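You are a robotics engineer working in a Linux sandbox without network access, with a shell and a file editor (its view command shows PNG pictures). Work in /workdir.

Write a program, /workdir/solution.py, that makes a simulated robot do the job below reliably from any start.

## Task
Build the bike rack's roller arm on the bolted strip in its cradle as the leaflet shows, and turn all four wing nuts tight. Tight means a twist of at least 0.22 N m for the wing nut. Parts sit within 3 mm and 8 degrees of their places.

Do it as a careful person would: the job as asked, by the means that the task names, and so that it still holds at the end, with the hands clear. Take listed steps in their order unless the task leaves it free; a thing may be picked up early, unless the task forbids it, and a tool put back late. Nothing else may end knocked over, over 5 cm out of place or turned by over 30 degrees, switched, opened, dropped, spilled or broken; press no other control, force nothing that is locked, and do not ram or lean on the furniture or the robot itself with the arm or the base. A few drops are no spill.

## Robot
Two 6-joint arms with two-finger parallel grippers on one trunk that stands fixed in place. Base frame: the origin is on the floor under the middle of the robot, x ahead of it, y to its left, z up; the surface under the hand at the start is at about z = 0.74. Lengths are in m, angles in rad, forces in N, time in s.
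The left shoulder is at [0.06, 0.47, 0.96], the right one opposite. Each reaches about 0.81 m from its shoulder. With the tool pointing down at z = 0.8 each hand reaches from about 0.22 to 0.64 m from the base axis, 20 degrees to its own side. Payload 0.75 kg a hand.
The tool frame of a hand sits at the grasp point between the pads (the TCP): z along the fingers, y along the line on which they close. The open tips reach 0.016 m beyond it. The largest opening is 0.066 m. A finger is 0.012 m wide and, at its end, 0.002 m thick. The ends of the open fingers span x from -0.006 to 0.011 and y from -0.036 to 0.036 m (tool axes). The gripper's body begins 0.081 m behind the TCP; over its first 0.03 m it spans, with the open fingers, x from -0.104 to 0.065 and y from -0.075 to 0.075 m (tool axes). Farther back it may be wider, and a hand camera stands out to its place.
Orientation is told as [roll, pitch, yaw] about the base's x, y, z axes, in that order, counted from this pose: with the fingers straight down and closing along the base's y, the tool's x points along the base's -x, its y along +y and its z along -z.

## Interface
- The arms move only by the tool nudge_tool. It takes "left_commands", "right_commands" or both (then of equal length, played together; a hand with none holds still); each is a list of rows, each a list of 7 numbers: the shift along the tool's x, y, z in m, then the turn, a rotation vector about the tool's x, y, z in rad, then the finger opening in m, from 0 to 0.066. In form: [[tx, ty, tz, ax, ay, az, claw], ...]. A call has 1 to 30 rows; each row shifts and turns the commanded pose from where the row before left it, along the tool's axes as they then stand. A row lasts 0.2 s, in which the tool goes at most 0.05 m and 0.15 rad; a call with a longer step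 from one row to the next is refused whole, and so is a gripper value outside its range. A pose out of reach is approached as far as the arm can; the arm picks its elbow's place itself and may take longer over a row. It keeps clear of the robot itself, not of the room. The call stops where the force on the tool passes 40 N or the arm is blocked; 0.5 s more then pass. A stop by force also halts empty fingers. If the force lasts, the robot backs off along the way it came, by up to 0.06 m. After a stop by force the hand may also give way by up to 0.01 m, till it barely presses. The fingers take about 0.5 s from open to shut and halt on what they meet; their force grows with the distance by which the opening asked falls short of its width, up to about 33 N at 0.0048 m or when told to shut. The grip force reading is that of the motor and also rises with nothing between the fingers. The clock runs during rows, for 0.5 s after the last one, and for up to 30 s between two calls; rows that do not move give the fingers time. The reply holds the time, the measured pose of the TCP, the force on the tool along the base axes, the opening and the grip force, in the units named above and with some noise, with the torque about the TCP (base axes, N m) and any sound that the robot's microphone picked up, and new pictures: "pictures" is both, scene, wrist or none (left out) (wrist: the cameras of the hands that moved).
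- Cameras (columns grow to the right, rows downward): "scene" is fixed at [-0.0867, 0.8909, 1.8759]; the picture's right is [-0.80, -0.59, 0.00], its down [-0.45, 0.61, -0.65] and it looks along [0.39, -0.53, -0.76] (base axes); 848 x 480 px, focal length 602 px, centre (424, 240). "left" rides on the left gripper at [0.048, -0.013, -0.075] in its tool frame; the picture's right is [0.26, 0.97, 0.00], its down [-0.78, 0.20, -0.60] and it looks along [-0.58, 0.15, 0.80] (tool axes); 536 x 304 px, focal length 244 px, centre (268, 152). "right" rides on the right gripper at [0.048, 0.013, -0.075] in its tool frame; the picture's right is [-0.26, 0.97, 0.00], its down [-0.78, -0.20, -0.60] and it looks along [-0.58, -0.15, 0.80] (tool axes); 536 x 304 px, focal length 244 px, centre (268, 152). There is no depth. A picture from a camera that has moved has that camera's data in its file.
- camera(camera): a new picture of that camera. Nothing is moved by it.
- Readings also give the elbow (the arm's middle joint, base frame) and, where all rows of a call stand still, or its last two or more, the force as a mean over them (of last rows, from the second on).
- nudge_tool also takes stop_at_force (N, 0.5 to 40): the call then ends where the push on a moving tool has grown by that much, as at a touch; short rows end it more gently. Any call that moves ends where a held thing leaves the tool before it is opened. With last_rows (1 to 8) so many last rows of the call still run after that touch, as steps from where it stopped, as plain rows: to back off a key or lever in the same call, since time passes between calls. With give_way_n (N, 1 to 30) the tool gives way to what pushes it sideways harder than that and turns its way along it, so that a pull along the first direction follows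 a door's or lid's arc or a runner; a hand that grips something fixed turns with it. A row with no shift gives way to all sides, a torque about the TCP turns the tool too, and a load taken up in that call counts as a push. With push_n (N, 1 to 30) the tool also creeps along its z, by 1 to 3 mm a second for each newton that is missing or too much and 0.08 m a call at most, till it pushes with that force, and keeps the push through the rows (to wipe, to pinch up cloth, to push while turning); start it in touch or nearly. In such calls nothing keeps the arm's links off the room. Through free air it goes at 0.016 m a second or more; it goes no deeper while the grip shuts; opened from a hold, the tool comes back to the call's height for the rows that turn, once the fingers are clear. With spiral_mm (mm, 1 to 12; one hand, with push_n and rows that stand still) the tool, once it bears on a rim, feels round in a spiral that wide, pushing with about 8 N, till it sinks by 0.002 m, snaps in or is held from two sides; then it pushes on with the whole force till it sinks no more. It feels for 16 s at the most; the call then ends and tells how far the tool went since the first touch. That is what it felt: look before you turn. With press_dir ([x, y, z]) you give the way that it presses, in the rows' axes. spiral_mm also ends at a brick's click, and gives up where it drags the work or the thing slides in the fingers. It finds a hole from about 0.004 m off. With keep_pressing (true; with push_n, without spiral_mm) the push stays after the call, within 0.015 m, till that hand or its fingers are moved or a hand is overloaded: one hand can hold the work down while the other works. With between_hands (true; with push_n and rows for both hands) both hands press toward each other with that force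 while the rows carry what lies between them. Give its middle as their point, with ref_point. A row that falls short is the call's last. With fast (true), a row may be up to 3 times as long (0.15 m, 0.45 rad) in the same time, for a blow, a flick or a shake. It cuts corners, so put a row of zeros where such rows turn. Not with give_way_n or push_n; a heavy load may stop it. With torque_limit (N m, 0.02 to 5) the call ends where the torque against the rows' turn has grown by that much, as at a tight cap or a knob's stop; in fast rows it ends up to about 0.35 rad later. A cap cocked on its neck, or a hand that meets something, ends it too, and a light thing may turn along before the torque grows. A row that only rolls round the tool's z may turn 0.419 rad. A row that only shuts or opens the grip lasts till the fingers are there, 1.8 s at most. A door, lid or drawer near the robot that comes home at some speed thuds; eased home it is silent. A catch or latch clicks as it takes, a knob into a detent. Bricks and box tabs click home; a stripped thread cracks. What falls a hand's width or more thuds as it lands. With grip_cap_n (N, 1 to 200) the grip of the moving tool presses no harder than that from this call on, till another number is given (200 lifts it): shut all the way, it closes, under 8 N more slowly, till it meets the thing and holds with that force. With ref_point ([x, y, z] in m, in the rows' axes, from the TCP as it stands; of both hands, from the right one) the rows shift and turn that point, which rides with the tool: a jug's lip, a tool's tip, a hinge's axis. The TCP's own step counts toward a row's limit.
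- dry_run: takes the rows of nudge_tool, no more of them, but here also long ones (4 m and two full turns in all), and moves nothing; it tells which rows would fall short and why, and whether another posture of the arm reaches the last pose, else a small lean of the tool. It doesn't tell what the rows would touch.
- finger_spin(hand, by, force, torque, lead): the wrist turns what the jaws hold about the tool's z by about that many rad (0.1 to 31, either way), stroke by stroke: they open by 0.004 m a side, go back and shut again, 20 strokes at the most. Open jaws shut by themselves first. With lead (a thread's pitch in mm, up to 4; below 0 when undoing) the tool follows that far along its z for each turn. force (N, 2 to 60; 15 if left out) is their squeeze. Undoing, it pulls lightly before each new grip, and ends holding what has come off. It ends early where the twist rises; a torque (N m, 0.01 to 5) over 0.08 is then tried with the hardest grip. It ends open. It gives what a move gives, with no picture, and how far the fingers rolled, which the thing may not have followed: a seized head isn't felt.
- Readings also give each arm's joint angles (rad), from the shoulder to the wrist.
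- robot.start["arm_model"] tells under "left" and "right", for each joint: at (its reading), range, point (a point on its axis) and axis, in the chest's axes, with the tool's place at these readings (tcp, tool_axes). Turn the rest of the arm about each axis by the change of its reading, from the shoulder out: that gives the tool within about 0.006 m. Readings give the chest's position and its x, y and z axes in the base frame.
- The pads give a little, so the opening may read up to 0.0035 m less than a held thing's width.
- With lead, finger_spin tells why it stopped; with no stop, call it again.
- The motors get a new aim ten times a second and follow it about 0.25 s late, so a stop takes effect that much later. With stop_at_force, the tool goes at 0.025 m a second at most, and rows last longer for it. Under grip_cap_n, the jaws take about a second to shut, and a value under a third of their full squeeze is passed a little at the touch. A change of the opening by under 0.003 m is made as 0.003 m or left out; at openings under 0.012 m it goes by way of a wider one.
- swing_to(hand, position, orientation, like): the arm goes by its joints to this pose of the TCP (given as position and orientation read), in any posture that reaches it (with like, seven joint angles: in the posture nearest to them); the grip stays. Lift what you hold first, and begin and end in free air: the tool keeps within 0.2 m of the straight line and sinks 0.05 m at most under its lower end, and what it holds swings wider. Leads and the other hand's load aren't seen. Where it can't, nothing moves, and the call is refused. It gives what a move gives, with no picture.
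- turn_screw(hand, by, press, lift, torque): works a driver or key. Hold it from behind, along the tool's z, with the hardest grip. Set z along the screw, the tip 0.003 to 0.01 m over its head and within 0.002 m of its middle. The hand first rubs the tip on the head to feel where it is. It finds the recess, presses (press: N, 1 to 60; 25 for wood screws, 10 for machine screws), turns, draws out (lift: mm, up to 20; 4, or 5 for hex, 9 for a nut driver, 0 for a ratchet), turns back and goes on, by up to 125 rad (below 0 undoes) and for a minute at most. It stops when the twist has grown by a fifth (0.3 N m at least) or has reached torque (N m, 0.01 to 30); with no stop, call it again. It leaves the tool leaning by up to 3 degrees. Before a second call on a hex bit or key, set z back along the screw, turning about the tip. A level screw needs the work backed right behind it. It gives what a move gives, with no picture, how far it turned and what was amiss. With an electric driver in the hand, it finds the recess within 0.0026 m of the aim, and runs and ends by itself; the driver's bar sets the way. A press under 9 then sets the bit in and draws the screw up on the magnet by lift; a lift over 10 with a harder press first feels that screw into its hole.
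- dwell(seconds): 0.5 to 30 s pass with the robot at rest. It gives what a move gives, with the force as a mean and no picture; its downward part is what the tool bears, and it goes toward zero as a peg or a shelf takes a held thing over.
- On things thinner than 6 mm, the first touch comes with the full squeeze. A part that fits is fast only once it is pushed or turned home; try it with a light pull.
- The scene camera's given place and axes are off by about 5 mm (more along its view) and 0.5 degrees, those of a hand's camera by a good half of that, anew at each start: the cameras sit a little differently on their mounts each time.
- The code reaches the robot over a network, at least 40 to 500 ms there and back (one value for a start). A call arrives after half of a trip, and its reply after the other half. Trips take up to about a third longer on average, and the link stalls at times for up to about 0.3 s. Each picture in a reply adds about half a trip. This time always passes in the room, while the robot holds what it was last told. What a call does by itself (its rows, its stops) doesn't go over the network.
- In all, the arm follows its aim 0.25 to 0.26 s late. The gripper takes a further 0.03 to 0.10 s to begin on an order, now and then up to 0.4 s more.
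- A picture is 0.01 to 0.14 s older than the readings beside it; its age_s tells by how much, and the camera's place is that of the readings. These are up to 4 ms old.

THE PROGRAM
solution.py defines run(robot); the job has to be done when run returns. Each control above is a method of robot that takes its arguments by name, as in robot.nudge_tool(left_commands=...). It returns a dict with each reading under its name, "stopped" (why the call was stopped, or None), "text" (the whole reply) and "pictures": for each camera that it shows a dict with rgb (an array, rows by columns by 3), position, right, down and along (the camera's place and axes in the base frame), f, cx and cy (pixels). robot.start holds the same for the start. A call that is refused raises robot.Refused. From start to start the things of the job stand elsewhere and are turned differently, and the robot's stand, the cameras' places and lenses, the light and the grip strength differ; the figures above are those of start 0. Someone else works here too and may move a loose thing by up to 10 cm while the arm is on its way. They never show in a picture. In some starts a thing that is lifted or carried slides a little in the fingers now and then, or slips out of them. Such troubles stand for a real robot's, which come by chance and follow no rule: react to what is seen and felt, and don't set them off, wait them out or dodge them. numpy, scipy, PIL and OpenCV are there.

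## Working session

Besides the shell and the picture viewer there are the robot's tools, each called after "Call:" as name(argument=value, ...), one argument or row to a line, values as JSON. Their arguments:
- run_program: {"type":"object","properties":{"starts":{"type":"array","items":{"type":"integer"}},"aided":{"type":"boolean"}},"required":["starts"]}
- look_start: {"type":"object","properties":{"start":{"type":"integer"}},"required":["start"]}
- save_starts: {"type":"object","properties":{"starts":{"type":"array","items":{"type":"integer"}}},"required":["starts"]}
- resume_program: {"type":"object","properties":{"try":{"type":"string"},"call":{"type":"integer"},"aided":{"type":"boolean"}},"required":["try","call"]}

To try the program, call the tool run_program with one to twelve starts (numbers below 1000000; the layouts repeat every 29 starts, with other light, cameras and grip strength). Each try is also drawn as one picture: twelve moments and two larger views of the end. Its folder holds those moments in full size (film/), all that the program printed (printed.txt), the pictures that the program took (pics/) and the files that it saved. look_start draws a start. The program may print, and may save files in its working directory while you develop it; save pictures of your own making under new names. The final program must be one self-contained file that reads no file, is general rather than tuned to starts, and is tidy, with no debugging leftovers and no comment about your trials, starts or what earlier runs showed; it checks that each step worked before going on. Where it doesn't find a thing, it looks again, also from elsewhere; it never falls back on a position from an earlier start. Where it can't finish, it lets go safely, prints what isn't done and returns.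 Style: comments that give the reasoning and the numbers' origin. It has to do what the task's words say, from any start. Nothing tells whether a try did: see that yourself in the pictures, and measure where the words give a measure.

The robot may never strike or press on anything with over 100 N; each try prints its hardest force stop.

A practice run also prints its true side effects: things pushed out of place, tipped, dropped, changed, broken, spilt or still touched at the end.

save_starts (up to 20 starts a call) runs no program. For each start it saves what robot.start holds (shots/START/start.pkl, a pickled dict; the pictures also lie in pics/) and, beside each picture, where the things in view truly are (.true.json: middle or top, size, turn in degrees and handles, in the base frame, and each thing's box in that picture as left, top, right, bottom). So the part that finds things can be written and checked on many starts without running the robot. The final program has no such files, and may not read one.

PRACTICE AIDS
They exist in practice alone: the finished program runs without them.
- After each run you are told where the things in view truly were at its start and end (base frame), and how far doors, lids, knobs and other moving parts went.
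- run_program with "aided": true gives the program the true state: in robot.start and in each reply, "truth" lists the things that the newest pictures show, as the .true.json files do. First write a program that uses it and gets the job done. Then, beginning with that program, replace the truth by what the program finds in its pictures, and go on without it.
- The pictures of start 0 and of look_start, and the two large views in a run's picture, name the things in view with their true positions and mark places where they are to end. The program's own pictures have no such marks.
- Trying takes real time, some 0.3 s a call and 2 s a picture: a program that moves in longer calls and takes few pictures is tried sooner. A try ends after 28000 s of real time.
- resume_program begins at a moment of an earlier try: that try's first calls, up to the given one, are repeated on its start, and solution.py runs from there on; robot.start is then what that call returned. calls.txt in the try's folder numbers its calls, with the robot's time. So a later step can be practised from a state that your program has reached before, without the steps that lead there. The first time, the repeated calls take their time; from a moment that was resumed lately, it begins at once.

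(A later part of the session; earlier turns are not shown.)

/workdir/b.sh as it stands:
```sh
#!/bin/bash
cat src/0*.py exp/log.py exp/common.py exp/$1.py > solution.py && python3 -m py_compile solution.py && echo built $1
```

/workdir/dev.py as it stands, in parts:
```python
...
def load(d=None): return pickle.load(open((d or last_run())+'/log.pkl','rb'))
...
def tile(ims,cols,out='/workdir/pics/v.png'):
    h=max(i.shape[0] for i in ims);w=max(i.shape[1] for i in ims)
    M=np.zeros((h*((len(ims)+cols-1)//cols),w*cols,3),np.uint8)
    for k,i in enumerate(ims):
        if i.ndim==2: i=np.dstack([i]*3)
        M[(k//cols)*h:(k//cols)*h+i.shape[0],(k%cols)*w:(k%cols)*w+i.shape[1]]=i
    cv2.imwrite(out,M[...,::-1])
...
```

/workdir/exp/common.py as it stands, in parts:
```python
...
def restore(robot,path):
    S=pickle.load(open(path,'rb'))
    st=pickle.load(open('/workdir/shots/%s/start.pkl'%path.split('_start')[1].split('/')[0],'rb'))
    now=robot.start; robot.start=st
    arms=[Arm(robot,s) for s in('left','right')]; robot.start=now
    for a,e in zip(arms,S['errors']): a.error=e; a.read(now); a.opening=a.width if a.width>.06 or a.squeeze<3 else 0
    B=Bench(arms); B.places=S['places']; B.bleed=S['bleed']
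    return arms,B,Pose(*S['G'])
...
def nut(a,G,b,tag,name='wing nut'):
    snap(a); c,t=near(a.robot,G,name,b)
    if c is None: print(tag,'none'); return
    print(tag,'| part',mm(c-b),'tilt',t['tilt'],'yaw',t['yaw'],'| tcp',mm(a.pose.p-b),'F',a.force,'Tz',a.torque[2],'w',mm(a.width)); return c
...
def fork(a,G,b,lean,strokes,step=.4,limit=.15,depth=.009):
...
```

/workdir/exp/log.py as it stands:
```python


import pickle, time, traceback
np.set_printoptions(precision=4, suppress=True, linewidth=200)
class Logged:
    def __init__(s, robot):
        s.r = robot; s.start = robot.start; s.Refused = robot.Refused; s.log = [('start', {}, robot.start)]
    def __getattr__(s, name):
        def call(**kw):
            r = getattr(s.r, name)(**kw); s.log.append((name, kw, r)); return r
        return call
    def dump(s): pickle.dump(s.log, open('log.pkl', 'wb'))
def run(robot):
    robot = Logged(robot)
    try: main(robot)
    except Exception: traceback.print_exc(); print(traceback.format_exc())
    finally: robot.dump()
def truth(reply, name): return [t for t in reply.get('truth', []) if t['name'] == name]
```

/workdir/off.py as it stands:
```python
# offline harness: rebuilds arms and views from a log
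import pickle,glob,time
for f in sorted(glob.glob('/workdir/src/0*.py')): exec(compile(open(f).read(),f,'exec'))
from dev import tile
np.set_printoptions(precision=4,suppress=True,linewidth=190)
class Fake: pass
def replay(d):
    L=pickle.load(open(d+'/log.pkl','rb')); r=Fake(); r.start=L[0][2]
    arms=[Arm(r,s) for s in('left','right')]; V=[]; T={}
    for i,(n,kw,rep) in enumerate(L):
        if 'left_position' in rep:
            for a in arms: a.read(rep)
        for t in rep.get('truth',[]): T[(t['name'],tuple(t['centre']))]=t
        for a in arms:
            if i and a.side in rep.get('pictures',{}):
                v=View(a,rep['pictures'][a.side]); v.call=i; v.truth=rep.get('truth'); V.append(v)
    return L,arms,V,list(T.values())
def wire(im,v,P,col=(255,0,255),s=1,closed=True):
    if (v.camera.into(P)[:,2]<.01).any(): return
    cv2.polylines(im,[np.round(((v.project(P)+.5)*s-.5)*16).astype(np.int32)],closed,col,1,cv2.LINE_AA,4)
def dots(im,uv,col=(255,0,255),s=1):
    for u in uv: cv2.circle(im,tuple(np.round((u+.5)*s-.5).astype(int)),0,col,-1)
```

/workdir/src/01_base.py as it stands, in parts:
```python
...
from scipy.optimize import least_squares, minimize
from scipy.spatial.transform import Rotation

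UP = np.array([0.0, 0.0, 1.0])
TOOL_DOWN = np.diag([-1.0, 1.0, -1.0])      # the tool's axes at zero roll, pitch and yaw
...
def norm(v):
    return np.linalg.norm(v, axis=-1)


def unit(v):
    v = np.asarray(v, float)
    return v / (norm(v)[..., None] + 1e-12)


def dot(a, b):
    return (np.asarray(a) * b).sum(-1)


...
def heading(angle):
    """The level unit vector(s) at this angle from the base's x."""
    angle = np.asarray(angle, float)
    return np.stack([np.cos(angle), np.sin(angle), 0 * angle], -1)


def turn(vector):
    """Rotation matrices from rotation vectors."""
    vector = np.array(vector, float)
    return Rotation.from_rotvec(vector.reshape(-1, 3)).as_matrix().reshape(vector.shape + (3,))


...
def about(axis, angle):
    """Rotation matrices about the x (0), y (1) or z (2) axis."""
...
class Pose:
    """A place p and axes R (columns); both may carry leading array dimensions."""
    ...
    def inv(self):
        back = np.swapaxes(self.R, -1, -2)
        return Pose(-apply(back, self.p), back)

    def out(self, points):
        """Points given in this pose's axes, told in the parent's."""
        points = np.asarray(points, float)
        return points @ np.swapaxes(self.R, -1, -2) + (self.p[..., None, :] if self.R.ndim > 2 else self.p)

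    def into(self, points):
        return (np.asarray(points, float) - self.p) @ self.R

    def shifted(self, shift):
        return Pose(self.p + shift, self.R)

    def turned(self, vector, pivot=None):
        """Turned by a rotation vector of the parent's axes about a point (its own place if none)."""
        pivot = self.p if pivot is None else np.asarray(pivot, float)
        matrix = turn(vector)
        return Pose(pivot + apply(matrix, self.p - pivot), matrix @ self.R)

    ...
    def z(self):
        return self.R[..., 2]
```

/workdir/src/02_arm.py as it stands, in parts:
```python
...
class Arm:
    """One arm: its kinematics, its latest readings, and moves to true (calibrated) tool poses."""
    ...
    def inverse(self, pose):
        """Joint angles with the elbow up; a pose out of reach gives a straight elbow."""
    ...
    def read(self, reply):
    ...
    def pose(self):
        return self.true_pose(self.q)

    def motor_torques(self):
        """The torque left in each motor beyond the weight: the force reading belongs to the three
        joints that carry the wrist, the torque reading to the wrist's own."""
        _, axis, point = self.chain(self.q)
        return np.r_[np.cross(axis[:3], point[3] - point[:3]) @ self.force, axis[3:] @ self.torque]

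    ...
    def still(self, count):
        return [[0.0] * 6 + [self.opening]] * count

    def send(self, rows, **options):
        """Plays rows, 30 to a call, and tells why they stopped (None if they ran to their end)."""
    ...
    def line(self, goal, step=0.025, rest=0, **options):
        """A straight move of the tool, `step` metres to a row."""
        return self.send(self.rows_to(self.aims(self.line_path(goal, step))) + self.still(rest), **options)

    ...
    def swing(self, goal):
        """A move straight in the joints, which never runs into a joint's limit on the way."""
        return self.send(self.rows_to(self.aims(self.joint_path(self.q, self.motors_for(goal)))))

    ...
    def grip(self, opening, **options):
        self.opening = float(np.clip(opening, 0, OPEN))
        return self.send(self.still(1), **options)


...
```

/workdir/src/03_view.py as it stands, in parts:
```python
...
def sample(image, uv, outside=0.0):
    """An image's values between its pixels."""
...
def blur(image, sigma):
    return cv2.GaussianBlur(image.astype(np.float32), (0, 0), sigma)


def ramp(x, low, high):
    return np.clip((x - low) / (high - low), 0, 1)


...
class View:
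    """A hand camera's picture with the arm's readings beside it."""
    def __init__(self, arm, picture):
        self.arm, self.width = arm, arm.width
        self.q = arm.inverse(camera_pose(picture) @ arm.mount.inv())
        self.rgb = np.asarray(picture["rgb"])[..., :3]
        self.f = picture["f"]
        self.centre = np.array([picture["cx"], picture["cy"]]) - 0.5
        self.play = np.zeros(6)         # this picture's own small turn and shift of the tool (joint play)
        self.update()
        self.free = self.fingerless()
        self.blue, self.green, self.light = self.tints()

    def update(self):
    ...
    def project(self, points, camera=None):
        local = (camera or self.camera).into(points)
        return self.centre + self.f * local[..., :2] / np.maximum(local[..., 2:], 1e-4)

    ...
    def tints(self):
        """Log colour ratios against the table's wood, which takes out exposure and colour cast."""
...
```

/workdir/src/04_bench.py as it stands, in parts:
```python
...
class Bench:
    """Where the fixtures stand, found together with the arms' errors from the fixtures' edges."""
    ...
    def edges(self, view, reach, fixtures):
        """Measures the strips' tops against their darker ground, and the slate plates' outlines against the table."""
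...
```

Call:
resume_program(
  try="011_start1",
  call=137,
  aided=true,
)

```text
start 1: the program ran to its end; ended at 321 s after 71 calls; force stops 0; side effects: none; picture: runs/013_start1/film.png
truly, at the start (base frame, m): top strip middle [0.573, -0.003, 0.768], turned -86.0 degrees; rack roller middle [0.393, 0.307, 0.77], turned 65.0 degrees; nylon washer middle [0.41, 0.387, 0.759], turned -90.0 degrees; nylon washer middle [0.41, 0.453, 0.759], turned -90.0 degrees; short spacer middle [0.454, 0.391, 0.763], turned 0.0 degrees; rack roller middle [0.471, -0.396, 0.779], turned -73.0 degrees; nylon washer middle [0.422, -0.338, 0.759], turned -86.0 degrees; nylon washer middle [0.427, -0.404, 0.759], turned -86.0 degrees; short spacer middle [0.491, -0.333, 0.763], turned -86.0 degrees; rope pulley middle [0.554, -0.398, 0.756], turned 74.0 degrees; long spacer middle [0.459, 0.469, 0.784], turned -11.0 degrees; wing nut middle [0.346, 0.476, 0.757], turned -63.0 degrees; wing nut middle [0.309, 0.348, 0.75], turned -8.0 degrees; wing nut middle [0.359, -0.291, 0.747], turned 180.0 degrees; wing nut middle [0.357, -0.409, 0.76], turned -176.0 degrees; bolted strip middle [0.47, 0.03, 0.823], turned -90.0 degrees
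truly, at the end (base frame, m): top strip middle [0.573, -0.003, 0.768], turned -86.0 degrees; rack roller middle [0.393, 0.307, 0.77], turned 65.0 degrees; nylon washer middle [0.41, 0.387, 0.759], turned -90.0 degrees; nylon washer middle [0.41, 0.453, 0.759], turned -90.0 degrees; short spacer middle [0.454, 0.391, 0.763], turned 0.0 degrees; rack roller middle [0.47, -0.397, 0.779], turned -73.0 degrees; nylon washer middle [0.421, -0.338, 0.759], turned -86.0 degrees; nylon washer middle [0.426, -0.404, 0.759], turned -86.0 degrees; short spacer middle [0.491, -0.333, 0.763], turned -86.0 degrees; rope pulley middle [0.554, -0.398, 0.756], turned 75.0 degrees; long spacer middle [0.459, 0.469, 0.784], turned -11.0 degrees; wing nut middle [0.346, 0.476, 0.757], turned -63.0 degrees; wing nut middle [0.309, 0.348, 0.75], turned -8.0 degrees; wing nut middle [0.359, -0.291, 0.747], turned 180.0 degrees; wing nut middle [0.464, -0.241, 0.806], turned 77.0 degrees; right peg board middle [0.459, -0.368, 0.752], turned -85.0 degrees
.5 26.2] F [-2.5 -1.9 -1.4] Tz 0.06 w 37.8
pushed | part [ 0.  -0.5  8. ] tilt 0 yaw -176.0 | tcp [-1.4  2.6 20.9] F [0.1 0.5 6. ] Tz 0.0 w 37.8
 lift | part [-0.   0.5 18. ] tilt 1 yaw -176.0 | tcp [-1.5  3.8 30.2] F [ 2.2  1.5 -4. ] Tz 0.02 w 37.8
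 up | part [ 0.  -1.5 31. ] tilt 16 yaw -176.0 | tcp [-1.5  5.1 42.2] F [-9.  -7.4 -0.7] Tz 0.04 w 37.8
 above | part [ 0.  -0.5 20. ] tilt 16 yaw -176.0 | tcp [-1.3  6.3 31.3] F [ 3.   2.6 -4.4] Tz 0.02 w 37.8
 down | part [-0.   2.5 12. ] tilt 13 yaw -175.0 | tcp [-1.5  8.7 22.7] F [-0.2  0.7  9.8] Tz -0.06 w 37.8
 lift | part [ 1.   2.5 25. ] tilt 12 yaw -175.0 | tcp [-0.1  8.5 36.1] F [ 2.7  2.4 -5.1] Tz 0.05 w 37.8
 up | part [ 2.   4.5 37. ] tilt 2 yaw -176.0 | tcp [ 1.5  7.7 49.1] F [11.8  7.9 -0.4] Tz -0.01 w 37.8
 above | part [-0.   0.5 21. ] tilt 2 yaw -176.0 | tcp [-1.5  3.9 32.6] F [ 2.   1.1 -4.3] Tz 0.0 w 37.8
 down | part [-0.   3.5 14. ] tilt 9 yaw -176.0 | tcp [-0.7  7.2 25.3] F [-3.1  0.  10.5] Tz 0.01 w 37.8
 open | part [1.  8.5 8. ] tilt 49 yaw -178.0 | tcp [-0.7  5.3 18.2] F [-0.7 -0.2  3.1] Tz -0.07 w 49.8
 shut | part [  1.9  30.5 -88. ] tilt 91 yaw 72.0 | tcp [-0.8  5.3 17.4] F [ 0.8 -0.3  6.5] Tz 0.02 w 6.9
 lift | part [  2.9  30.5 -80. ] tilt 90 yaw 71.0 | tcp [-1.7  7.1 25.7] F [ 2.3  2.7 -9.4] Tz -0.02 w 6.9
 up | part [  3.9  27.5 -66. ] tilt 89 yaw 71.0 | tcp [-0.6  7.6 40.6] F [11.   7.5 -3.2] Tz 0.04 w 6.9
 above | part [  0.1 -18.5  13. ] tilt 86 yaw 69.0 | tcp [ -3.8 -21.2 123.5] F [12.   7.   1.2] Tz -0.03 w 6.9
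 down | part [  0.1 -15.5   1. ] tilt 86 yaw 69.0 | tcp [ -4.8 -21.  111.5] F [10.   5.1 -0.3] Tz 0.01 w 6.9
turned | part [ -3.9 -14.5   1. ] tilt 87 yaw 69.0 | tcp [ -5.8 -19.3 111.1] F [ 7.4  3.4 -1.3] Tz 0.1 w 6.9
 lift | part [ -5.9 -13.5   4. ] tilt 86 yaw 68.0 | tcp [ -8.3 -17.8 114.3] F [ 2.1  2.5 -6.6] Tz 0.06 w 6.9
turned | part [ -4.9 -14.5  -5. ] tilt 87 yaw 69.0 | tcp [ -4.7 -20.7 106. ] F [ 0.7 -0.9  1.4] Tz 0.02 w 6.9
 lift | part [ -6.9 -13.5   2. ] tilt 86 yaw 68.0 | tcp [ -6.8 -18.  112.7] F [ 3.3  3.1 -2.8] Tz 0.04 w 6.9
turned | part [ -5.9 -29.5 -73. ] tilt 90 yaw 77.0 | tcp [ -2.8 -23.8  99.3] F [2.2 1.8 0.8] Tz -0.02 w 0.0
 lift | part [ -5.9 -29.5 -73. ] tilt 90 yaw 77.0 | tcp [ -3.2 -24.1 106.8] F [ 0.5 -0.1 -4. ] Tz 0.02 w 0.0
turned | part [ -5.9 -29.5 -73. ] tilt 90 yaw 77.0 | tcp [ -2.4 -24.2  96.4] F [8.5 5.2 1.4] Tz -0.01 w 0.0
 lift | part [ -5.9 -29.5 -73. ] tilt 90 yaw 77.0 | tcp [ -3.2 -24.7 103. ] F [ 3.1  0.9 -3.2] Tz 0.04 w 0.0
```

```bash
cd /workdir && cat > exp/e10.py <<'E'
def main(robot):
    arms,B,G=restore(robot,'/workdir/runs/008_start1/state.pkl'); a=arms[1]; D=[]
    for p,lean in (((.47,-.21,.95),0),((.5,-.02,.95),.4),((.35,-.5,.87),0),((.5,-.1,.96),1.3)):
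        p=np.array(p); out=heading(np.arctan2(*(p-a.shoulder)[1::-1])); R=turn(np.cross(out,UP)*lean)@about(2,.4)@TOOL_DOWN
        a.swing(Pose(p+[0,0,.04],R)); a.line(Pose(p,R),rest=2); side=np.cross(UP,out)
        for name,d,n,rest in (('down',-.0015*UP,6,0),('rest',0*UP,2,2),('out',.001*out,7,0),('down',-.0015*UP,4,0),('in',-.001*out,8,0),('side',.001*side,3,0),('up',.002*UP,8,0),('down',-.002*UP,8,0)):
            for k in range(n):
                r=a.reading; q=a.q
                a.send([[*(r.R.T@d),0,0,0,a.opening]]+a.still(rest))
                D.append((tuple(p),lean,name,(a.reading.p-r.p)@np.c_[out,side,UP],a.q-q,a.motor_torques(),a.inverse(r.shifted(d))-q))
    pickle.dump(D,open('steps.pkl','wb'))
E
./b.sh e10
```

```text
built e10
```

Call:
resume_program(
  try="008_start1",
  call=118,
)

```text
start 1: the program ran to its end; ended at 382 s after 192 calls; force stops 0; side effects: none; picture: runs/014_start1/film.png
truly, at the start (base frame, m): top strip middle [0.573, -0.003, 0.768], turned -86.0 degrees; rack roller middle [0.393, 0.307, 0.77], turned 65.0 degrees; nylon washer middle [0.41, 0.387, 0.759], turned -90.0 degrees; nylon washer middle [0.41, 0.453, 0.759], turned -90.0 degrees; short spacer middle [0.454, 0.391, 0.763], turned 0.0 degrees; rack roller middle [0.471, -0.396, 0.779], turned -73.0 degrees; nylon washer middle [0.422, -0.338, 0.759], turned -86.0 degrees; nylon washer middle [0.427, -0.404, 0.759], turned -86.0 degrees; short spacer middle [0.491, -0.333, 0.763], turned -86.0 degrees; rope pulley middle [0.554, -0.398, 0.756], turned 74.0 degrees; long spacer middle [0.459, 0.469, 0.784], turned -11.0 degrees; wing nut middle [0.346, 0.476, 0.757], turned -63.0 degrees; wing nut middle [0.309, 0.348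, 0.75], turned -8.0 degrees; wing nut middle [0.359, -0.291, 0.747], turned 180.0 degrees; wing nut middle [0.357, -0.409, 0.76], turned -176.0 degrees; bolted strip middle [0.47, 0.03, 0.823], turned -90.0 degrees
truly, at the end (base frame, m): top strip middle [0.573, -0.003, 0.768], turned -86.0 degrees; rack roller middle [0.393, 0.307, 0.77], turned 65.0 degrees; nylon washer middle [0.41, 0.387, 0.759], turned -90.0 degrees; nylon washer middle [0.41, 0.453, 0.759], turned -90.0 degrees; short spacer middle [0.454, 0.391, 0.763], turned 0.0 degrees; rack roller middle [0.471, -0.396, 0.779], turned -73.0 degrees; nylon washer middle [0.422, -0.338, 0.759], turned -86.0 degrees; nylon washer middle [0.427, -0.404, 0.759], turned -86.0 degrees; short spacer middle [0.491, -0.333, 0.763], turned -86.0 degrees; rope pulley middle [0.554, -0.398, 0.756], turned 74.0 degrees; long spacer middle [0.459, 0.469, 0.784], turned -11.0 degrees; wing nut middle [0.346, 0.476, 0.757], turned -63.0 degrees; wing nut middle [0.309, 0.348, 0.75], turned -8.0 degrees; wing nut middle [0.359, -0.291, 0.747], turned 180.0 degrees; wing nut middle [0.357, -0.409, 0.76], turned -176.0 degrees; bolted strip middle [0.47, 0.03, 0.823], turned -90.0 degrees
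```

```bash
cd /workdir && python3 - <<'E'
import pickle,numpy as np
np.set_printoptions(precision=1,suppress=True,linewidth=200)
D=pickle.load(open('runs/014_start1/steps.pkl','rb'))
for p,l,n,d,dq,tq,cq in D[:46]: print(n,d*1e3,'cmd',cq[[1,2,4]]*1e3,'got',dq[[1,2,4]]*1e3,'tq',np.round(tq[[1,2,4]],2).tolist())
E
```

```text
down [ 0.4  0.  -1.8] cmd [ 0.9  3.6 -4.5] got [ 2.4  2.1 -4.5] tq [-1.03, -0.87, 0.25]
down [-0.3  0.3 -1.7] cmd [ 0.9  3.6 -4.5] got [ 0.7  4.6 -4.3] tq [-1.4, -0.99, 0.26]
down [ 0.6  0.1 -1. ] cmd [ 0.9  3.5 -4.5] got [ 1.6  0.7 -3.7] tq [-1.4, -1.07, 0.26]
down [-0.1 -0.4 -1.4] cmd [ 1.   3.5 -4.5] got [ 0.4  4.  -4.5] tq [-1.44, -1.02, 0.25]
down [-0.2  0.2 -1. ] cmd [ 1.   3.5 -4.4] got [-0.1  3.5 -3.4] tq [-1.47, -0.93, 0.26]
down [-0.2 -0.2 -2.2] cmd [ 1.   3.4 -4.4] got [ 0.6  6.5 -7.1] tq [-1.42, -0.94, 0.23]
rest [-0.1  0.1 -0.3] cmd [0. 0. 0.] got [0.6 0.  0.3] tq [-1.87, -1.11, 0.28]
rest [-0.1  0.4 -0.3] cmd [0. 0. 0.] got [-0.1  1.2 -1.1] tq [-1.41, -0.9, 0.22]
out [-0.2 -0.1 -2.4] cmd [ 3.6 -6.   2.4] got [ 5.6 -0.9  1.6] tq [-0.93, 0.88, -0.13]
out [ 0.6 -0.  -1.1] cmd [ 3.6 -6.   2.4] got [ 3.6 -2.2 -0.4] tq [-0.82, 1.12, -0.1]
out [1.3 0.2 0.3] cmd [ 3.7 -6.1  2.4] got [ 2.5 -5.2 -0.2] tq [-1.14, 0.99, -0.23]
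out [ 1.  -0.3 -0.6] cmd [ 3.7 -6.1  2.4] got [ 4.1 -4.8  0.7] tq [-1.43, 0.9, -0.22]
out [1.3 0.1 0.1] cmd [ 3.7 -6.1  2.4] got [ 4.6 -8.   3.4] tq [-1.19, 0.95, -0.28]
out [1.  0.1 0.6] cmd [ 3.7 -6.2  2.5] got [ 3.3 -7.5  4.2] tq [-1.3, 0.92, -0.24]
out [ 1.1 -0.3  0.3] cmd [ 3.7 -6.2  2.5] got [ 4.  -7.8  3.7] tq [-1.09, 1.03, -0.23]
down [ 0.1  0.2 -0.9] cmd [ 1.   3.4 -4.4] got [ 2.5 -1.   0.5] tq [-1.33, 0.53, 0.04]
down [ 0.1 -0.1 -0.3] cmd [ 1.   3.4 -4.4] got [ 0.5  0.2 -0.7] tq [-1.53, -0.03, 0.22]
down [ 1.   0.1 -1.3] cmd [ 1.   3.4 -4.4] got [ 1.4  2.  -7.7] tq [-1.47, -0.71, 0.25]
down [ 0.6  0.1 -0.3] cmd [ 1.   3.3 -4.4] got [ 0.4  0.3 -3.6] tq [-1.35, -1.11, 0.27]
in [-1.2  0.  -2.1] cmd [-3.7  6.2 -2.5] got [ 0.8  5.9 -1.8] tq [-0.84, -0.96, 0.28]
in [-1.4 -0.1 -1.9] cmd [-3.7  6.2 -2.5] got [-1.3  8.7 -4.3] tq [-0.51, -1.03, 0.24]
in [-0.6 -0.1 -1.4] cmd [-3.7  6.1 -2.5] got [ 1.3  2.6 -0.8] tq [-0.56, -1.16, 0.26]
in [-1.7 -0.  -2.3] cmd [-3.7  6.1 -2.5] got [ 0.1  7.7 -1.8] tq [0.59, -1.03, 0.26]
in [-1.8  0.3 -2.2] cmd [-3.6  6.1 -2.5] got [-2.  11.  -5.1] tq [1.33, -0.95, 0.25]
in [-0.5 -0.  -0.6] cmd [-3.6  6.1 -2.4] got [-0.3  2.6 -0.9] tq [1.37, -0.88, 0.3]
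in [-1.   0.1 -2. ] cmd [-3.6  6.  -2.4] got [ 1.   5.3 -2.4] tq [2.18, -0.65, 0.25]
in [-0.8 -0.1 -0.8] cmd [-3.6  6.  -2.4] got [-0.7  4.  -1.3] tq [1.69, -1.16, 0.27]
side [-0.1  0.1 -0.1] cmd [ 0. -0.  0.] got [-0.2  0.7 -0.5] tq [2.03, -0.85, 0.3]
side [-0.1  1.4 -0.1] cmd [ 0. -0.  0.] got [-1.6  3.  -3.3] tq [2.63, -0.41, 0.14]
side [0.1 0.1 0.1] cmd [ 0. -0.  0.] got [ 0.1 -0.5  0.4] tq [2.13, -0.75, 0.26]
up [-0.7  0.6  0.7] cmd [-1.7 -4.   5.7] got [-3.1  2.8  0.3] tq [2.73, -0.05, -0.04]
up [-0.5  0.1  0.1] cmd [-1.7 -4.   5.7] got [ 0.1 -0.5  3.3] tq [3.18, 1.11, -0.28]
up [-1.1 -0.2  1.6] cmd [-1.7 -4.   5.7] got [-2.2 -1.7  8.2] tq [2.58, 1.21, -0.24]
up [-0.4  0.3  1.6] cmd [-1.6 -4.1  5.7] got [-2.8 -0.7  3.6] tq [3.15, 1.38, -0.24]
up [0.4 0.  1.9] cmd [-1.6 -4.1  5.7] got [-0.2 -6.1  6.3] tq [2.95, 1.22, -0.3]
up [ 0.8 -0.   2.4] cmd [-1.6 -4.2  5.8] got [-0.4 -7.6  6. ] tq [2.64, 1.02, -0.26]
up [-0.6  0.   1.1] cmd [-1.5 -4.3  5.8] got [-1.5 -1.1  4.6] tq [2.9, 1.45, -0.28]
up [-0.5  0.2  2.6] cmd [-1.5 -4.3  5.8] got [-3.7 -2.7  6.4] tq [2.68, 1.21, -0.27]
down [0.1 0.  0.5] cmd [ 1.5  4.3 -5.8] got [ 0.1 -1.9  1.8] tq [1.96, 1.04, -0.11]
down [ 0.5 -0.1  0.1] cmd [ 1.5  4.3 -5.8] got [-1.3  1.7 -4.7] tq [1.61, -0.13, 0.29]
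down [ 1.3 -0.1  0.1] cmd [ 1.5  4.3 -5.8] got [-0.8  0.8 -7.3] tq [1.64, -0.74, 0.31]
down [ 0.4  0.2 -0.4] cmd [ 1.5  4.3 -5.8] got [-0.3  1.8 -4.2] tq [0.98, -0.89, 0.26]
down [-0.6  0.  -2.1] cmd [ 1.5  4.3 -5.8] got [-0.5  8.  -7.5] tq [0.54, -1.22, 0.29]
down [ 0.8  0.1 -0.2] cmd [ 1.5  4.2 -5.8] got [-0.2  0.9 -5. ] tq [0.78, -0.93, 0.26]
down [-0.2 -0.3 -1.2] cmd [ 1.6  4.2 -5.8] got [ 0.3  3.5 -3.9] tq [0.54, -0.72, 0.23]
down [ 0.3  0.4 -1.3] cmd [ 1.6  4.2 -5.8] got [-0.1  4.6 -7.4] tq [0.29, -0.97, 0.29]
```

```bash
cd /workdir && sed -n 137,142p runs/013_start1/calls.txt; cat > exp/e11.py <<'E'
def main(robot):
    arms,B,G=restore(robot,'/workdir/runs/008_start1/state.pkl'); a=arms[1]; a.opening=0
    b=G.out([.47,.03-.2415,.879]); nut(a,G,b,'begin')
    a.grip(.05); nut(a,G,b,'open')
    a.line(a.pose.shifted([0,0,.03]))
    fork(a,G,b,0,5)
    a.line(a.pose.shifted([0,0,.05]))
E
./b.sh e11
```

```text
137 232.3 s nudge_tool
138 233.2 s nudge_tool
139 235.0 s nudge_tool
140 235.8 s nudge_tool
141 237.6 s nudge_tool
142 238.4 s nudge_tool
built e11
```

Call:
resume_program(
  try="013_start1",
  call=140,
  aided=true,
)

```text
start 1: the program ran to its end; ended at 324 s after 49 calls; force stops 0; side effects: none; picture: runs/015_start1/film.png
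truly, at the start (base frame, m): top strip middle [0.573, -0.003, 0.768], turned -86.0 degrees; rack roller middle [0.393, 0.307, 0.77], turned 65.0 degrees; nylon washer middle [0.41, 0.387, 0.759], turned -90.0 degrees; nylon washer middle [0.41, 0.453, 0.759], turned -90.0 degrees; short spacer middle [0.454, 0.391, 0.763], turned 0.0 degrees; rack roller middle [0.471, -0.396, 0.779], turned -73.0 degrees; nylon washer middle [0.422, -0.338, 0.759], turned -86.0 degrees; nylon washer middle [0.427, -0.404, 0.759], turned -86.0 degrees; short spacer middle [0.491, -0.333, 0.763], turned -86.0 degrees; rope pulley middle [0.554, -0.398, 0.756], turned 74.0 degrees; long spacer middle [0.459, 0.469, 0.784], turned -11.0 degrees; wing nut middle [0.346, 0.476, 0.757], turned -63.0 degrees; wing nut middle [0.309, 0.348, 0.75], turned -8.0 degrees; wing nut middle [0.359, -0.291, 0.747], turned 180.0 degrees; wing nut middle [0.357, -0.409, 0.76], turned -176.0 degrees; bolted strip middle [0.47, 0.03, 0.823], turned -90.0 degrees
truly, at the end (base frame, m): top strip middle [0.573, -0.003, 0.768], turned -86.0 degrees; rack roller middle [0.393, 0.307, 0.77], turned 65.0 degrees; nylon washer middle [0.41, 0.387, 0.759], turned -90.0 degrees; nylon washer middle [0.41, 0.453, 0.759], turned -90.0 degrees; short spacer middle [0.454, 0.391, 0.763], turned 0.0 degrees; rack roller middle [0.47, -0.397, 0.779], turned -73.0 degrees; nylon washer middle [0.421, -0.338, 0.759], turned -86.0 degrees; nylon washer middle [0.426, -0.404, 0.759], turned -86.0 degrees; short spacer middle [0.491, -0.333, 0.763], turned -86.0 degrees; rope pulley middle [0.554, -0.398, 0.756], turned 75.0 degrees; long spacer middle [0.459, 0.469, 0.784], turned -11.0 degrees; wing nut middle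 [0.346, 0.476, 0.757], turned -63.0 degrees; wing nut middle [0.309, 0.348, 0.75], turned -8.0 degrees; wing nut middle [0.359, -0.291, 0.747], turned 180.0 degrees; wing nut middle [0.47, -0.212, 0.884], turned -56.0 degrees; right peg board middle [0.459, -0.368, 0.752], turned -85.0 degrees
begin | part [ 0.  -0.5  8. ] tilt 0 yaw -176.0 | tcp [-1.3  2.8 20.8] F [ 0.3 -0.3  6.9] Tz 0.05 w 37.8
open | part [-1.  -0.5  8. ] tilt 0 yaw -176.0 | tcp [-2.1  3.1 19.2] F [-1.6 -0.1  1.4] Tz 0.02 w 49.8
stroke -2.6 2.6 | part [ 2.  -0.5  8. ] tilt 1 yaw -59.0 | tcp [-0.5  1.2 22.8] F [0.9 1.3 2.3] Tz 0.03 w 27.2
stroke -1.5 2.5 | part [ 0.  -0.5  7. ] tilt 1 yaw 125.0 | tcp [-1.8 -0.3 17.2] F [-0.5 -0.6  2. ] Tz 0.05 w 27.0
stroke -1.6 2.8 | part [ 0.  -0.5  6. ] tilt 0 yaw -72.0 | tcp [-3.6  2.5 20.2] F [7.1 4.6 0.2] Tz 0.07 w 27.2
stroke -1.3 2.7 | part [ 1.  -0.5  6. ] tilt 1 yaw 115.0 | tcp [-2.2  1.8 17.9] F [-1.   0.9  2.3] Tz 0.01 w 27.2
stroke -1.4 2.6 | part [ 4.  -0.5  6. ] tilt 2 yaw -56.0 | tcp [ 0.2  0.8 23. ] F [ 5.4  4.5 -2.2] Tz 0.06 w 26.9
```

```bash
cd /workdir
cat > src/02_solid.py <<'E'


# ---------------------------------------------------------------- shapes

class Solid:
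    """A convex body: its faces' planes (outward normal and offset) and its edges."""

    def __init__(self, corners):
        self.corners = np.array(corners, float)
        hull = ConvexHull(self.corners)
        self.planes, face = np.unique(np.round(hull.equations, 6) + 0.0, axis=0, return_inverse=True)
        face = face.ravel()
        own, skipped = np.nonzero(face[:, None] < face[hull.neighbors])
        self.edges = self.corners[np.c_[hull.simplices[own, (skipped + 1) % 3], hull.simplices[own, (skipped + 2) % 3]]]
        self.edge_normals = self.planes[np.c_[face[own], face[hull.neighbors[own, skipped]]], :3]

    def gap(self, points):
        """The distance of points from the body (a little too small off its edges; below 0 inside)."""
        return (points @ self.planes[:, :3].T + self.planes[:, 3]).max(-1)

    def hides(self, eye, points):
        """Whether the body lies between the eye and each point."""
        start = self.planes[:, :3] @ eye + self.planes[:, 3]
        closing = (eye - points) @ self.planes[:, :3].T
        share = start / np.where(closing == 0, 1e-12, closing)
        return np.where(closing >= 0, share, 0).max(1) < np.where(closing < 0, share, 1).min(1).clip(None, 1)

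    def along_edges(self, spacing):
        """Points along all edges, with each one's edge."""
        counts = np.maximum(np.round(norm(self.edges[:, 1] - self.edges[:, 0]) / spacing), 1).astype(int)
        edge = np.repeat(np.arange(len(counts)), counts)
        share = np.concatenate([(np.arange(n) + 0.5) / n for n in counts])[:, None]
        return self.edges[edge, 0] * (1 - share) + self.edges[edge, 1] * share, edge

    def skin(self, spacing):
        """Points all over the surface."""
        low, high = self.corners.min(0), self.corners.max(0)
        grid = np.stack(np.meshgrid(*[np.linspace(a, b, int((b - a) / spacing) + 2) for a, b in zip(low, high)]), -1).reshape(-1, 3)
        depth = grid @ self.planes[:, :3].T + self.planes[:, 3]
        on_faces = grid - depth.max(1, keepdims=True) * self.planes[depth.argmax(1), :3]
        on_faces = on_faces[(np.abs(depth.max(1)) < spacing / 2) & (self.gap(on_faces) < 1e-5)]
        points = np.vstack([self.corners, self.along_edges(spacing)[0], on_faces])
        return points[np.unique(np.round(points / (0.7 * spacing)), axis=0, return_index=True)[1]]


CORNERS = np.array([[x, y, z] for x in (-1, 1) for y in (-1, 1) for z in (-1, 1)])


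def box(x, y, z):
    """A box from its three ranges."""
    return Solid([[a, b, c] for a in x for b in y for c in z])


def prism(radius, foot, top, sides=24, at=(0.0, 0.0)):
    """An upright prism. With many sides it stands for a cylinder; otherwise `radius` is that of its flats."""
    ring = heading((np.arange(sides) + 0.5) * 2 * np.pi / sides) * radius / np.cos(np.pi / sides) ** (1 if sides < 12 else 0.5)
    return Solid(np.vstack([ring + [*at, foot], ring + [*at, top]]))


class Shape:
    """Convex solids, and the mouths of holes (middle, radius, +1 facing up or -1 down), with points on all their edges."""

    def __init__(self, solids, holes=(), spacing=0.002, unseen=()):
        self.solids = list(solids) + list(unseen)           # the unseen ones only hide and obstruct
        rows = []
        for solid in solids:
            points, edge = solid.along_edges(spacing)
            rows.append(np.dstack([points, unit(solid.edges[edge, 1] - solid.edges[edge, 0]),
                                   solid.edge_normals[edge, 0], solid.edge_normals[edge, 1]]))
        ring = heading(np.arange(16) * np.pi / 8)
        for middle, radius, facing in holes:
            rows.append(np.dstack([middle + radius * ring, np.cross(UP, ring)] + 2 * [0 * ring + facing * UP]))
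        self.points, self.along, self.normal_a, self.normal_b = np.moveaxis(np.vstack(rows), -1, 0)
        cosine = dot(self.normal_a, self.normal_b)
        self.hole = cosine > 0.9999
        self.sharp = self.hole | (cosine < 0.5)
        self.corners = np.vstack([solid.corners for solid in self.solids])
        self.radius = norm(self.corners).max()

    def contour(self, eye):
        """The edge points that show from an eye: outlines, and sharp edges between two faces in view."""
        sight = unit(eye - self.points)
        a, b = dot(sight, self.normal_a), dot(sight, self.normal_b)
        shown = np.flatnonzero(((a > 0) != (b > 0)) | (self.sharp & (np.minimum(a, b) > 0.15)))
        if len(self.solids) > 1:
            lifted = self.points[shown] + 0.0002 * (self.normal_a + self.normal_b)[shown]
            shown = shown[~np.any([solid.hides(eye, lifted) for solid in self.solids], 0)]
        return shown


class Body:
    """A shape at a pose."""

    def __init__(self, shape, pose):
        self.shape, self.pose = shape, pose

    def hides(self, eye, points):
        eye, points = self.pose.into(eye), self.pose.into(points)
        ray = unit(points - eye)
        if len(points) == 0 or norm(np.cross(ray, eye)).min() > self.shape.radius:
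            return np.zeros(len(points), bool)
        return np.any([solid.hides(eye, points) for solid in self.shape.solids], 0)

    def gap(self, points, cap):
        """Distances of points from the body, up to a cap."""
        gap = np.full(len(points), cap)
        corners = self.pose.out(self.shape.corners)
        near = np.flatnonzero(points[:, 2] < corners[:, 2].max() + cap)
        near = near[((points[near] > corners.min(0) - cap) & (points[near] < corners.max(0) + cap)).all(1)]
        local = self.pose.into(points[near])
        for solid in self.shape.solids if len(near) else ():
            gap[near] = np.minimum(gap[near], solid.gap(local))
        return gap
E
git init -q . 2>/dev/null; mv src/04_bench.py src/05_bench.py; mv src/03_view.py src/04_view.py; mv src/02_arm.py src/03_arm.py
sed -i 's/^from scipy.spatial.transform import Rotation/from scipy.spatial import ConvexHull\nfrom scipy.spatial.transform import Rotation/' src/01_base.py
sed -i '/^CORNERS = /d' src/05_bench.py
cat > src/06_fit.py <<'E'


# ---------------------------------------------------------------- fitting a shape to edges in pictures

def spread(*rows):
    """The ways in which a pose is unsure: each row a turn vector and a shift of one standard deviation."""
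    return np.array(rows, float).reshape(-1, 6)


def slide(size, ways=np.eye(3)[:2]):
    return np.c_[np.zeros((len(ways), 3)), size * np.array(ways)]


def twist(size, ways=(UP,)):
    return np.c_[size * np.array(ways), np.zeros((len(ways), 3))]


def moved(pose, change):
    return pose.turned(change[:3]).shifted(change[3:])


class Trace:
    """The edges that some pictures show across a body's contour, up to `reach` pixels to either side."""

    STEP = 0.5

    def __init__(self, body, views, reach, others=(), most=160):
        shape, pose = body.shape, body.pose
        self.offsets = np.arange(-reach, reach + 0.01, self.STEP)
        slopes, profiles, holes = [np.zeros((0, 6))], [np.zeros((0, len(self.offsets)))], [np.zeros(0, bool)]
        for view in views:
            eye = view.camera.p
            shown = shape.contour(pose.into(eye))
            points = pose.out(shape.points[shown])
            keep = sample(view.free, view.project(points)) > 0.99
            for other in others:
                keep[keep] = ~other.hides(eye, points[keep] + 0.002 * unit(eye - points[keep]))
            shown = shown[keep]
            shown = shown[np.linspace(0, len(shown) - 1, min(most, len(shown))).astype(int)]
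            points = pose.out(shape.points[shown])
            uv, local = view.project(points), view.camera.into(points)
            tangent = unit(view.project(points + 1e-4 * shape.along[shown] @ pose.R.T) - uv)
            across = tangent[:, ::-1] * [1, -1]
            line = uv[:, None] + across[:, None] * np.arange(-reach - 1, reach + 1.01, self.STEP)[:, None]
            colour = sum(sample(view.log, line + k * tangent[:, None]) for k in (-1.2, 0, 1.2)) / 3
            change = colour[:, 4:] - colour[:, :-4]
            grey = change.mean(-1, keepdims=True)
            # Shading changes only the brightness, so a change of hue counts for more.
            profiles.append(np.sqrt(grey[..., 0] ** 2 + 3 * ((change - grey) ** 2).sum(-1)) * (sample(view.free, line)[:, 2:-2] > 0.5))
            slope = (np.c_[across, -dot(across, local[:, :2]) / local[:, 2]] * view.f / local[:, 2:]) @ view.camera.R.T
            slopes.append(np.c_[np.cross(points - pose.p, slope), slope])
            holes.append(shape.hole[shown])
        self.slope, self.hole, g = np.vstack(slopes), np.concatenate(holes), np.vstack(profiles)
        a, b, c = g[:, :-2], g[:, 1:-1], g[:, 2:]
        strength = np.where((b > a) & (b >= c), ramp(b, 0.025, 0.1) * (0.6 + 0.4 * ramp(b, 0.1, 0.5)), 0)
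        place = self.offsets[1:-1] + self.STEP / 2 * np.clip((a - c) / (a - 2 * b + c - 1e-9), -1, 1)
        best = np.argsort(-strength, 1)[:, :2 + int(reach / 2)]
        self.place, self.strength = np.take_along_axis(place, best, 1), np.take_along_axis(strength, best, 1)

    def match(self, offsets, sigma):
        return self.strength * np.exp(-0.5 * ((self.place - offsets[..., None]) / sigma) ** 2)

    def scores(self, changes, sigma):
        """For many changes of pose: by how much the contour meets edges more than it would by chance."""
        table = self.match(self.offsets[:, None], sigma).max(-1).T
        table = np.pad(table - table.mean(1, keepdims=True), ((0, 0), (1, 1)))
        cell = np.clip(np.round((changes @ self.slope.T - self.offsets[0]) / self.STEP) + 1, 0, table.shape[1] - 1)
        return table[np.arange(len(table)), cell.astype(int)].sum(-1)


class Fit:
    """A body's pose fitted to pictures. `unsure` holds the ways in which the first guess may be off
    (see slide and twist); `share` tells how much of the contour in view lies on edges."""

    def __init__(self, body, views, unsure, others=(), tries=1500, stages=3):
        unsure = np.vstack(unsure)
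        self.shape, amounts = body.shape, np.zeros(len(unsure))
        self.pose, self.share, self.count, self.doubt = body.pose, 0.0, 0, unsure.T @ unsure
        distance = min(norm(view.camera.p - body.pose.p) for view in views)
        size = norm(unsure[:, 3:]).max() + min(body.shape.radius, 0.04) * norm(unsure[:, :3]).max()
        reach = int(np.clip(2.2 * size * views[0].f / distance, 4, 22))
        for stage in range(stages):
            trace = Trace(Body(self.shape, self.pose), views, reach, others)
            self.count = len(trace.slope)
            if self.count < 8:
                return
            slope, step, sigma = trace.slope @ unsure.T, np.zeros(len(unsure)), max(1.0, reach / 8)
            if stage == 0:
                guesses = np.random.default_rng(0).normal(size=(tries, len(unsure))) * 1.2
                guesses[0] = 0
                score = trace.scores(guesses @ unsure, 1.3 * sigma) - 0.005 * self.count * dot(guesses, guesses)
                steps = guesses[np.argsort(-score)[:4]]
            else:
                steps = step[None]
            # Mean shift: each point is drawn to the edges near it. Neighbouring points err alike,
            # so against the first guess each counts as good to 1.5 pixels only.
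            for width in (1.3 * sigma, sigma, sigma, 0.8 * sigma, 0.8 * sigma):
                match = trace.match(steps @ slope.T, width)
                weight = match.max(-1) / 1.5 ** 2
                target = (match ** 2 * trace.place).sum(-1) / ((match ** 2).sum(-1) + 1e-30)
                matrix = np.einsum("hn,ni,nj->hij", weight, slope, slope) + np.eye(len(unsure))
                steps = np.linalg.solve(matrix, ((weight * target) @ slope - amounts)[..., None])[..., 0]
            met = trace.match(steps @ slope.T, max(0.9, 0.6 * sigma)).max(-1)
            best = (met.mean(-1) - 0.005 * dot(steps + amounts, steps + amounts)).argmax()
            amounts += steps[best]
            self.pose, self.share = moved(self.pose, steps[best] @ unsure), met[best].mean()
            self.doubt = unsure.T @ np.linalg.inv(matrix[best]) @ unsure
            reach = max(4, reach // 2)
        self.off = norm(amounts)
E
python3 - <<'E'
s=open('/workdir/src/04_view.py').read()
s=s.replace("""        self.blue, self.green, self.light = self.tints()
""","""        self.log = np.log(blur(self.rgb, 0.7) + 10)
        self.blue, self.green, self.light = self.tints()
""")
open('/workdir/src/04_view.py','w').write(s)
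E
cat >> off.py <<'E'
def load(d,state):
    """views of a resumed run, with the calibration of an earlier one"""
    S=pickle.load(open(state+'/state.pkl','rb')); L=pickle.load(open(d+'/log.pkl','rb'))
    r=Fake(); r.start=pickle.load(open('/workdir/shots/%d/start.pkl'%(int(state.split('_start')[1])),'rb'))
    arms=[Arm(r,s) for s in('left','right')]; V=[]
    for a,e in zip(arms,S['errors']): a.error=e
    for i,(n,kw,rep) in enumerate(L):
        if 'left_position' in rep:
            for a in arms: a.read(rep)
        for a in arms:
            if i and a.side in rep.get('pictures',{}):
                v=View(a,rep['pictures'][a.side]); v.call=i; v.truth=rep.get('truth'); V.append(v)
    B=Bench(arms); B.places=S['places']; B.bleed=S['bleed']
    return arms,B,Pose(*S['G']),V
def show(v,bodies,at,half=40,s=4,cols=((255,0,255),(0,255,0),(0,255,255))):
    c=np.round(v.project(at)).astype(int); M=np.float32([[s,0,-(c[0]-half)*s+(s-1)/2],[0,s,-(c[1]-half)*s+(s-1)/2]])
    im=cv2.warpAffine(np.ascontiguousarray(v.rgb),M,(2*half*s,2*half*s),flags=cv2.INTER_CUBIC)
    for k,b in enumerate(bodies):
        uv=v.project(b.pose.out(b.shape.points[b.shape.contour(b.pose.into(v.camera.p))]))
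        for u in uv[sample(v.free,uv)>.5]: cv2.circle(im,tuple(np.round(M@[*u,1]).astype(int)),1 if s>3 else 0,cols[k%len(cols)],-1)
    return np.ascontiguousarray(im[::-1,::-1])
def mm(v): return np.round(np.array(v)*1e3,1)
E
cat > t11.py <<'E'
from off import *
arms,B,G,V=load('runs/010_start1','runs/008_start1')
def nutshape(W,th=.003,hub=.009,R=.008,hole=.0042):
    W=np.array(W)*1e-3
    return Shape([prism(R,-.011,-.011+hub)]+[Solid([[s*r,y,z-.011] for r,z in W for y in(-th/2,th/2)]) for s in(1,-1)],[((0,0,-.011),hole,-1),((0,0,-.011+hub),hole,1)],.0015)
W=[(7,4),(10,4),(19,13),(19.5,19),(16,22),(11,19),(7,10)]
S=nutshape(W); out=[]; P=[]
for k,(c,yaw,tilt) in enumerate((([.357,-.409,.76],-176,0),([.359,-.291,.747],180,117),([.309,.348,.75],-8,140))):
    v=V[4*k:4*k+4]; t0=time.time()
    F=max((Fit(Body(S,Pose(G.out(c),about(2,np.radians(yaw))@about(0,np.radians(sg*tilt)))),v,[slide(.002,np.eye(3)),twist(.1,np.eye(3))]) for sg in(1,-1)),key=lambda f:f.share)
    print(F.share,F.count,mm(F.pose.p-G.out(c)),np.degrees(np.arccos(F.pose.z[2])),time.time()-t0); P.append(F.pose)
    out+=[show(x,[F],F.pose.p) for x in v]
# rectify on the wing plane
for x,p in ((V[6],P[1]),(V[7],P[1]),(V[4],P[1]),(V[11],P[2])):
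    g=np.stack(np.meshgrid(np.linspace(-.024,.024,320),np.linspace(.024,-.024,320)),-1); side=np.sign(p.into(x.camera.p)[1])
    im=sample(x.rgb,x.project(p.out(np.dstack([g[...,0],0*g[...,0]+side*.0015,g[...,1]])))).copy()
    for t in range(-20,21,5):
        for u in (-11,-6,-1,4,9,11): cv2.circle(im,(int(round((t+24)/48*319)),int(round((24-u)/48*319))),1,(255,0,0),-1)
    out.append(im)
tile(out,4)
E
python3 t11.py
```

```text
0.6475923286091786 511 [-2.4  0.3  0.6] 0.6159414506713986 1.2896859645843506
0.5191999600041216 516 [-1.5  0.4 -0.1] 118.91660331525262 0.2997701168060303
0.5389420409010504 485 [-2.2 -0.8 -0.7] 141.36526249436824 0.48637819290161133
```

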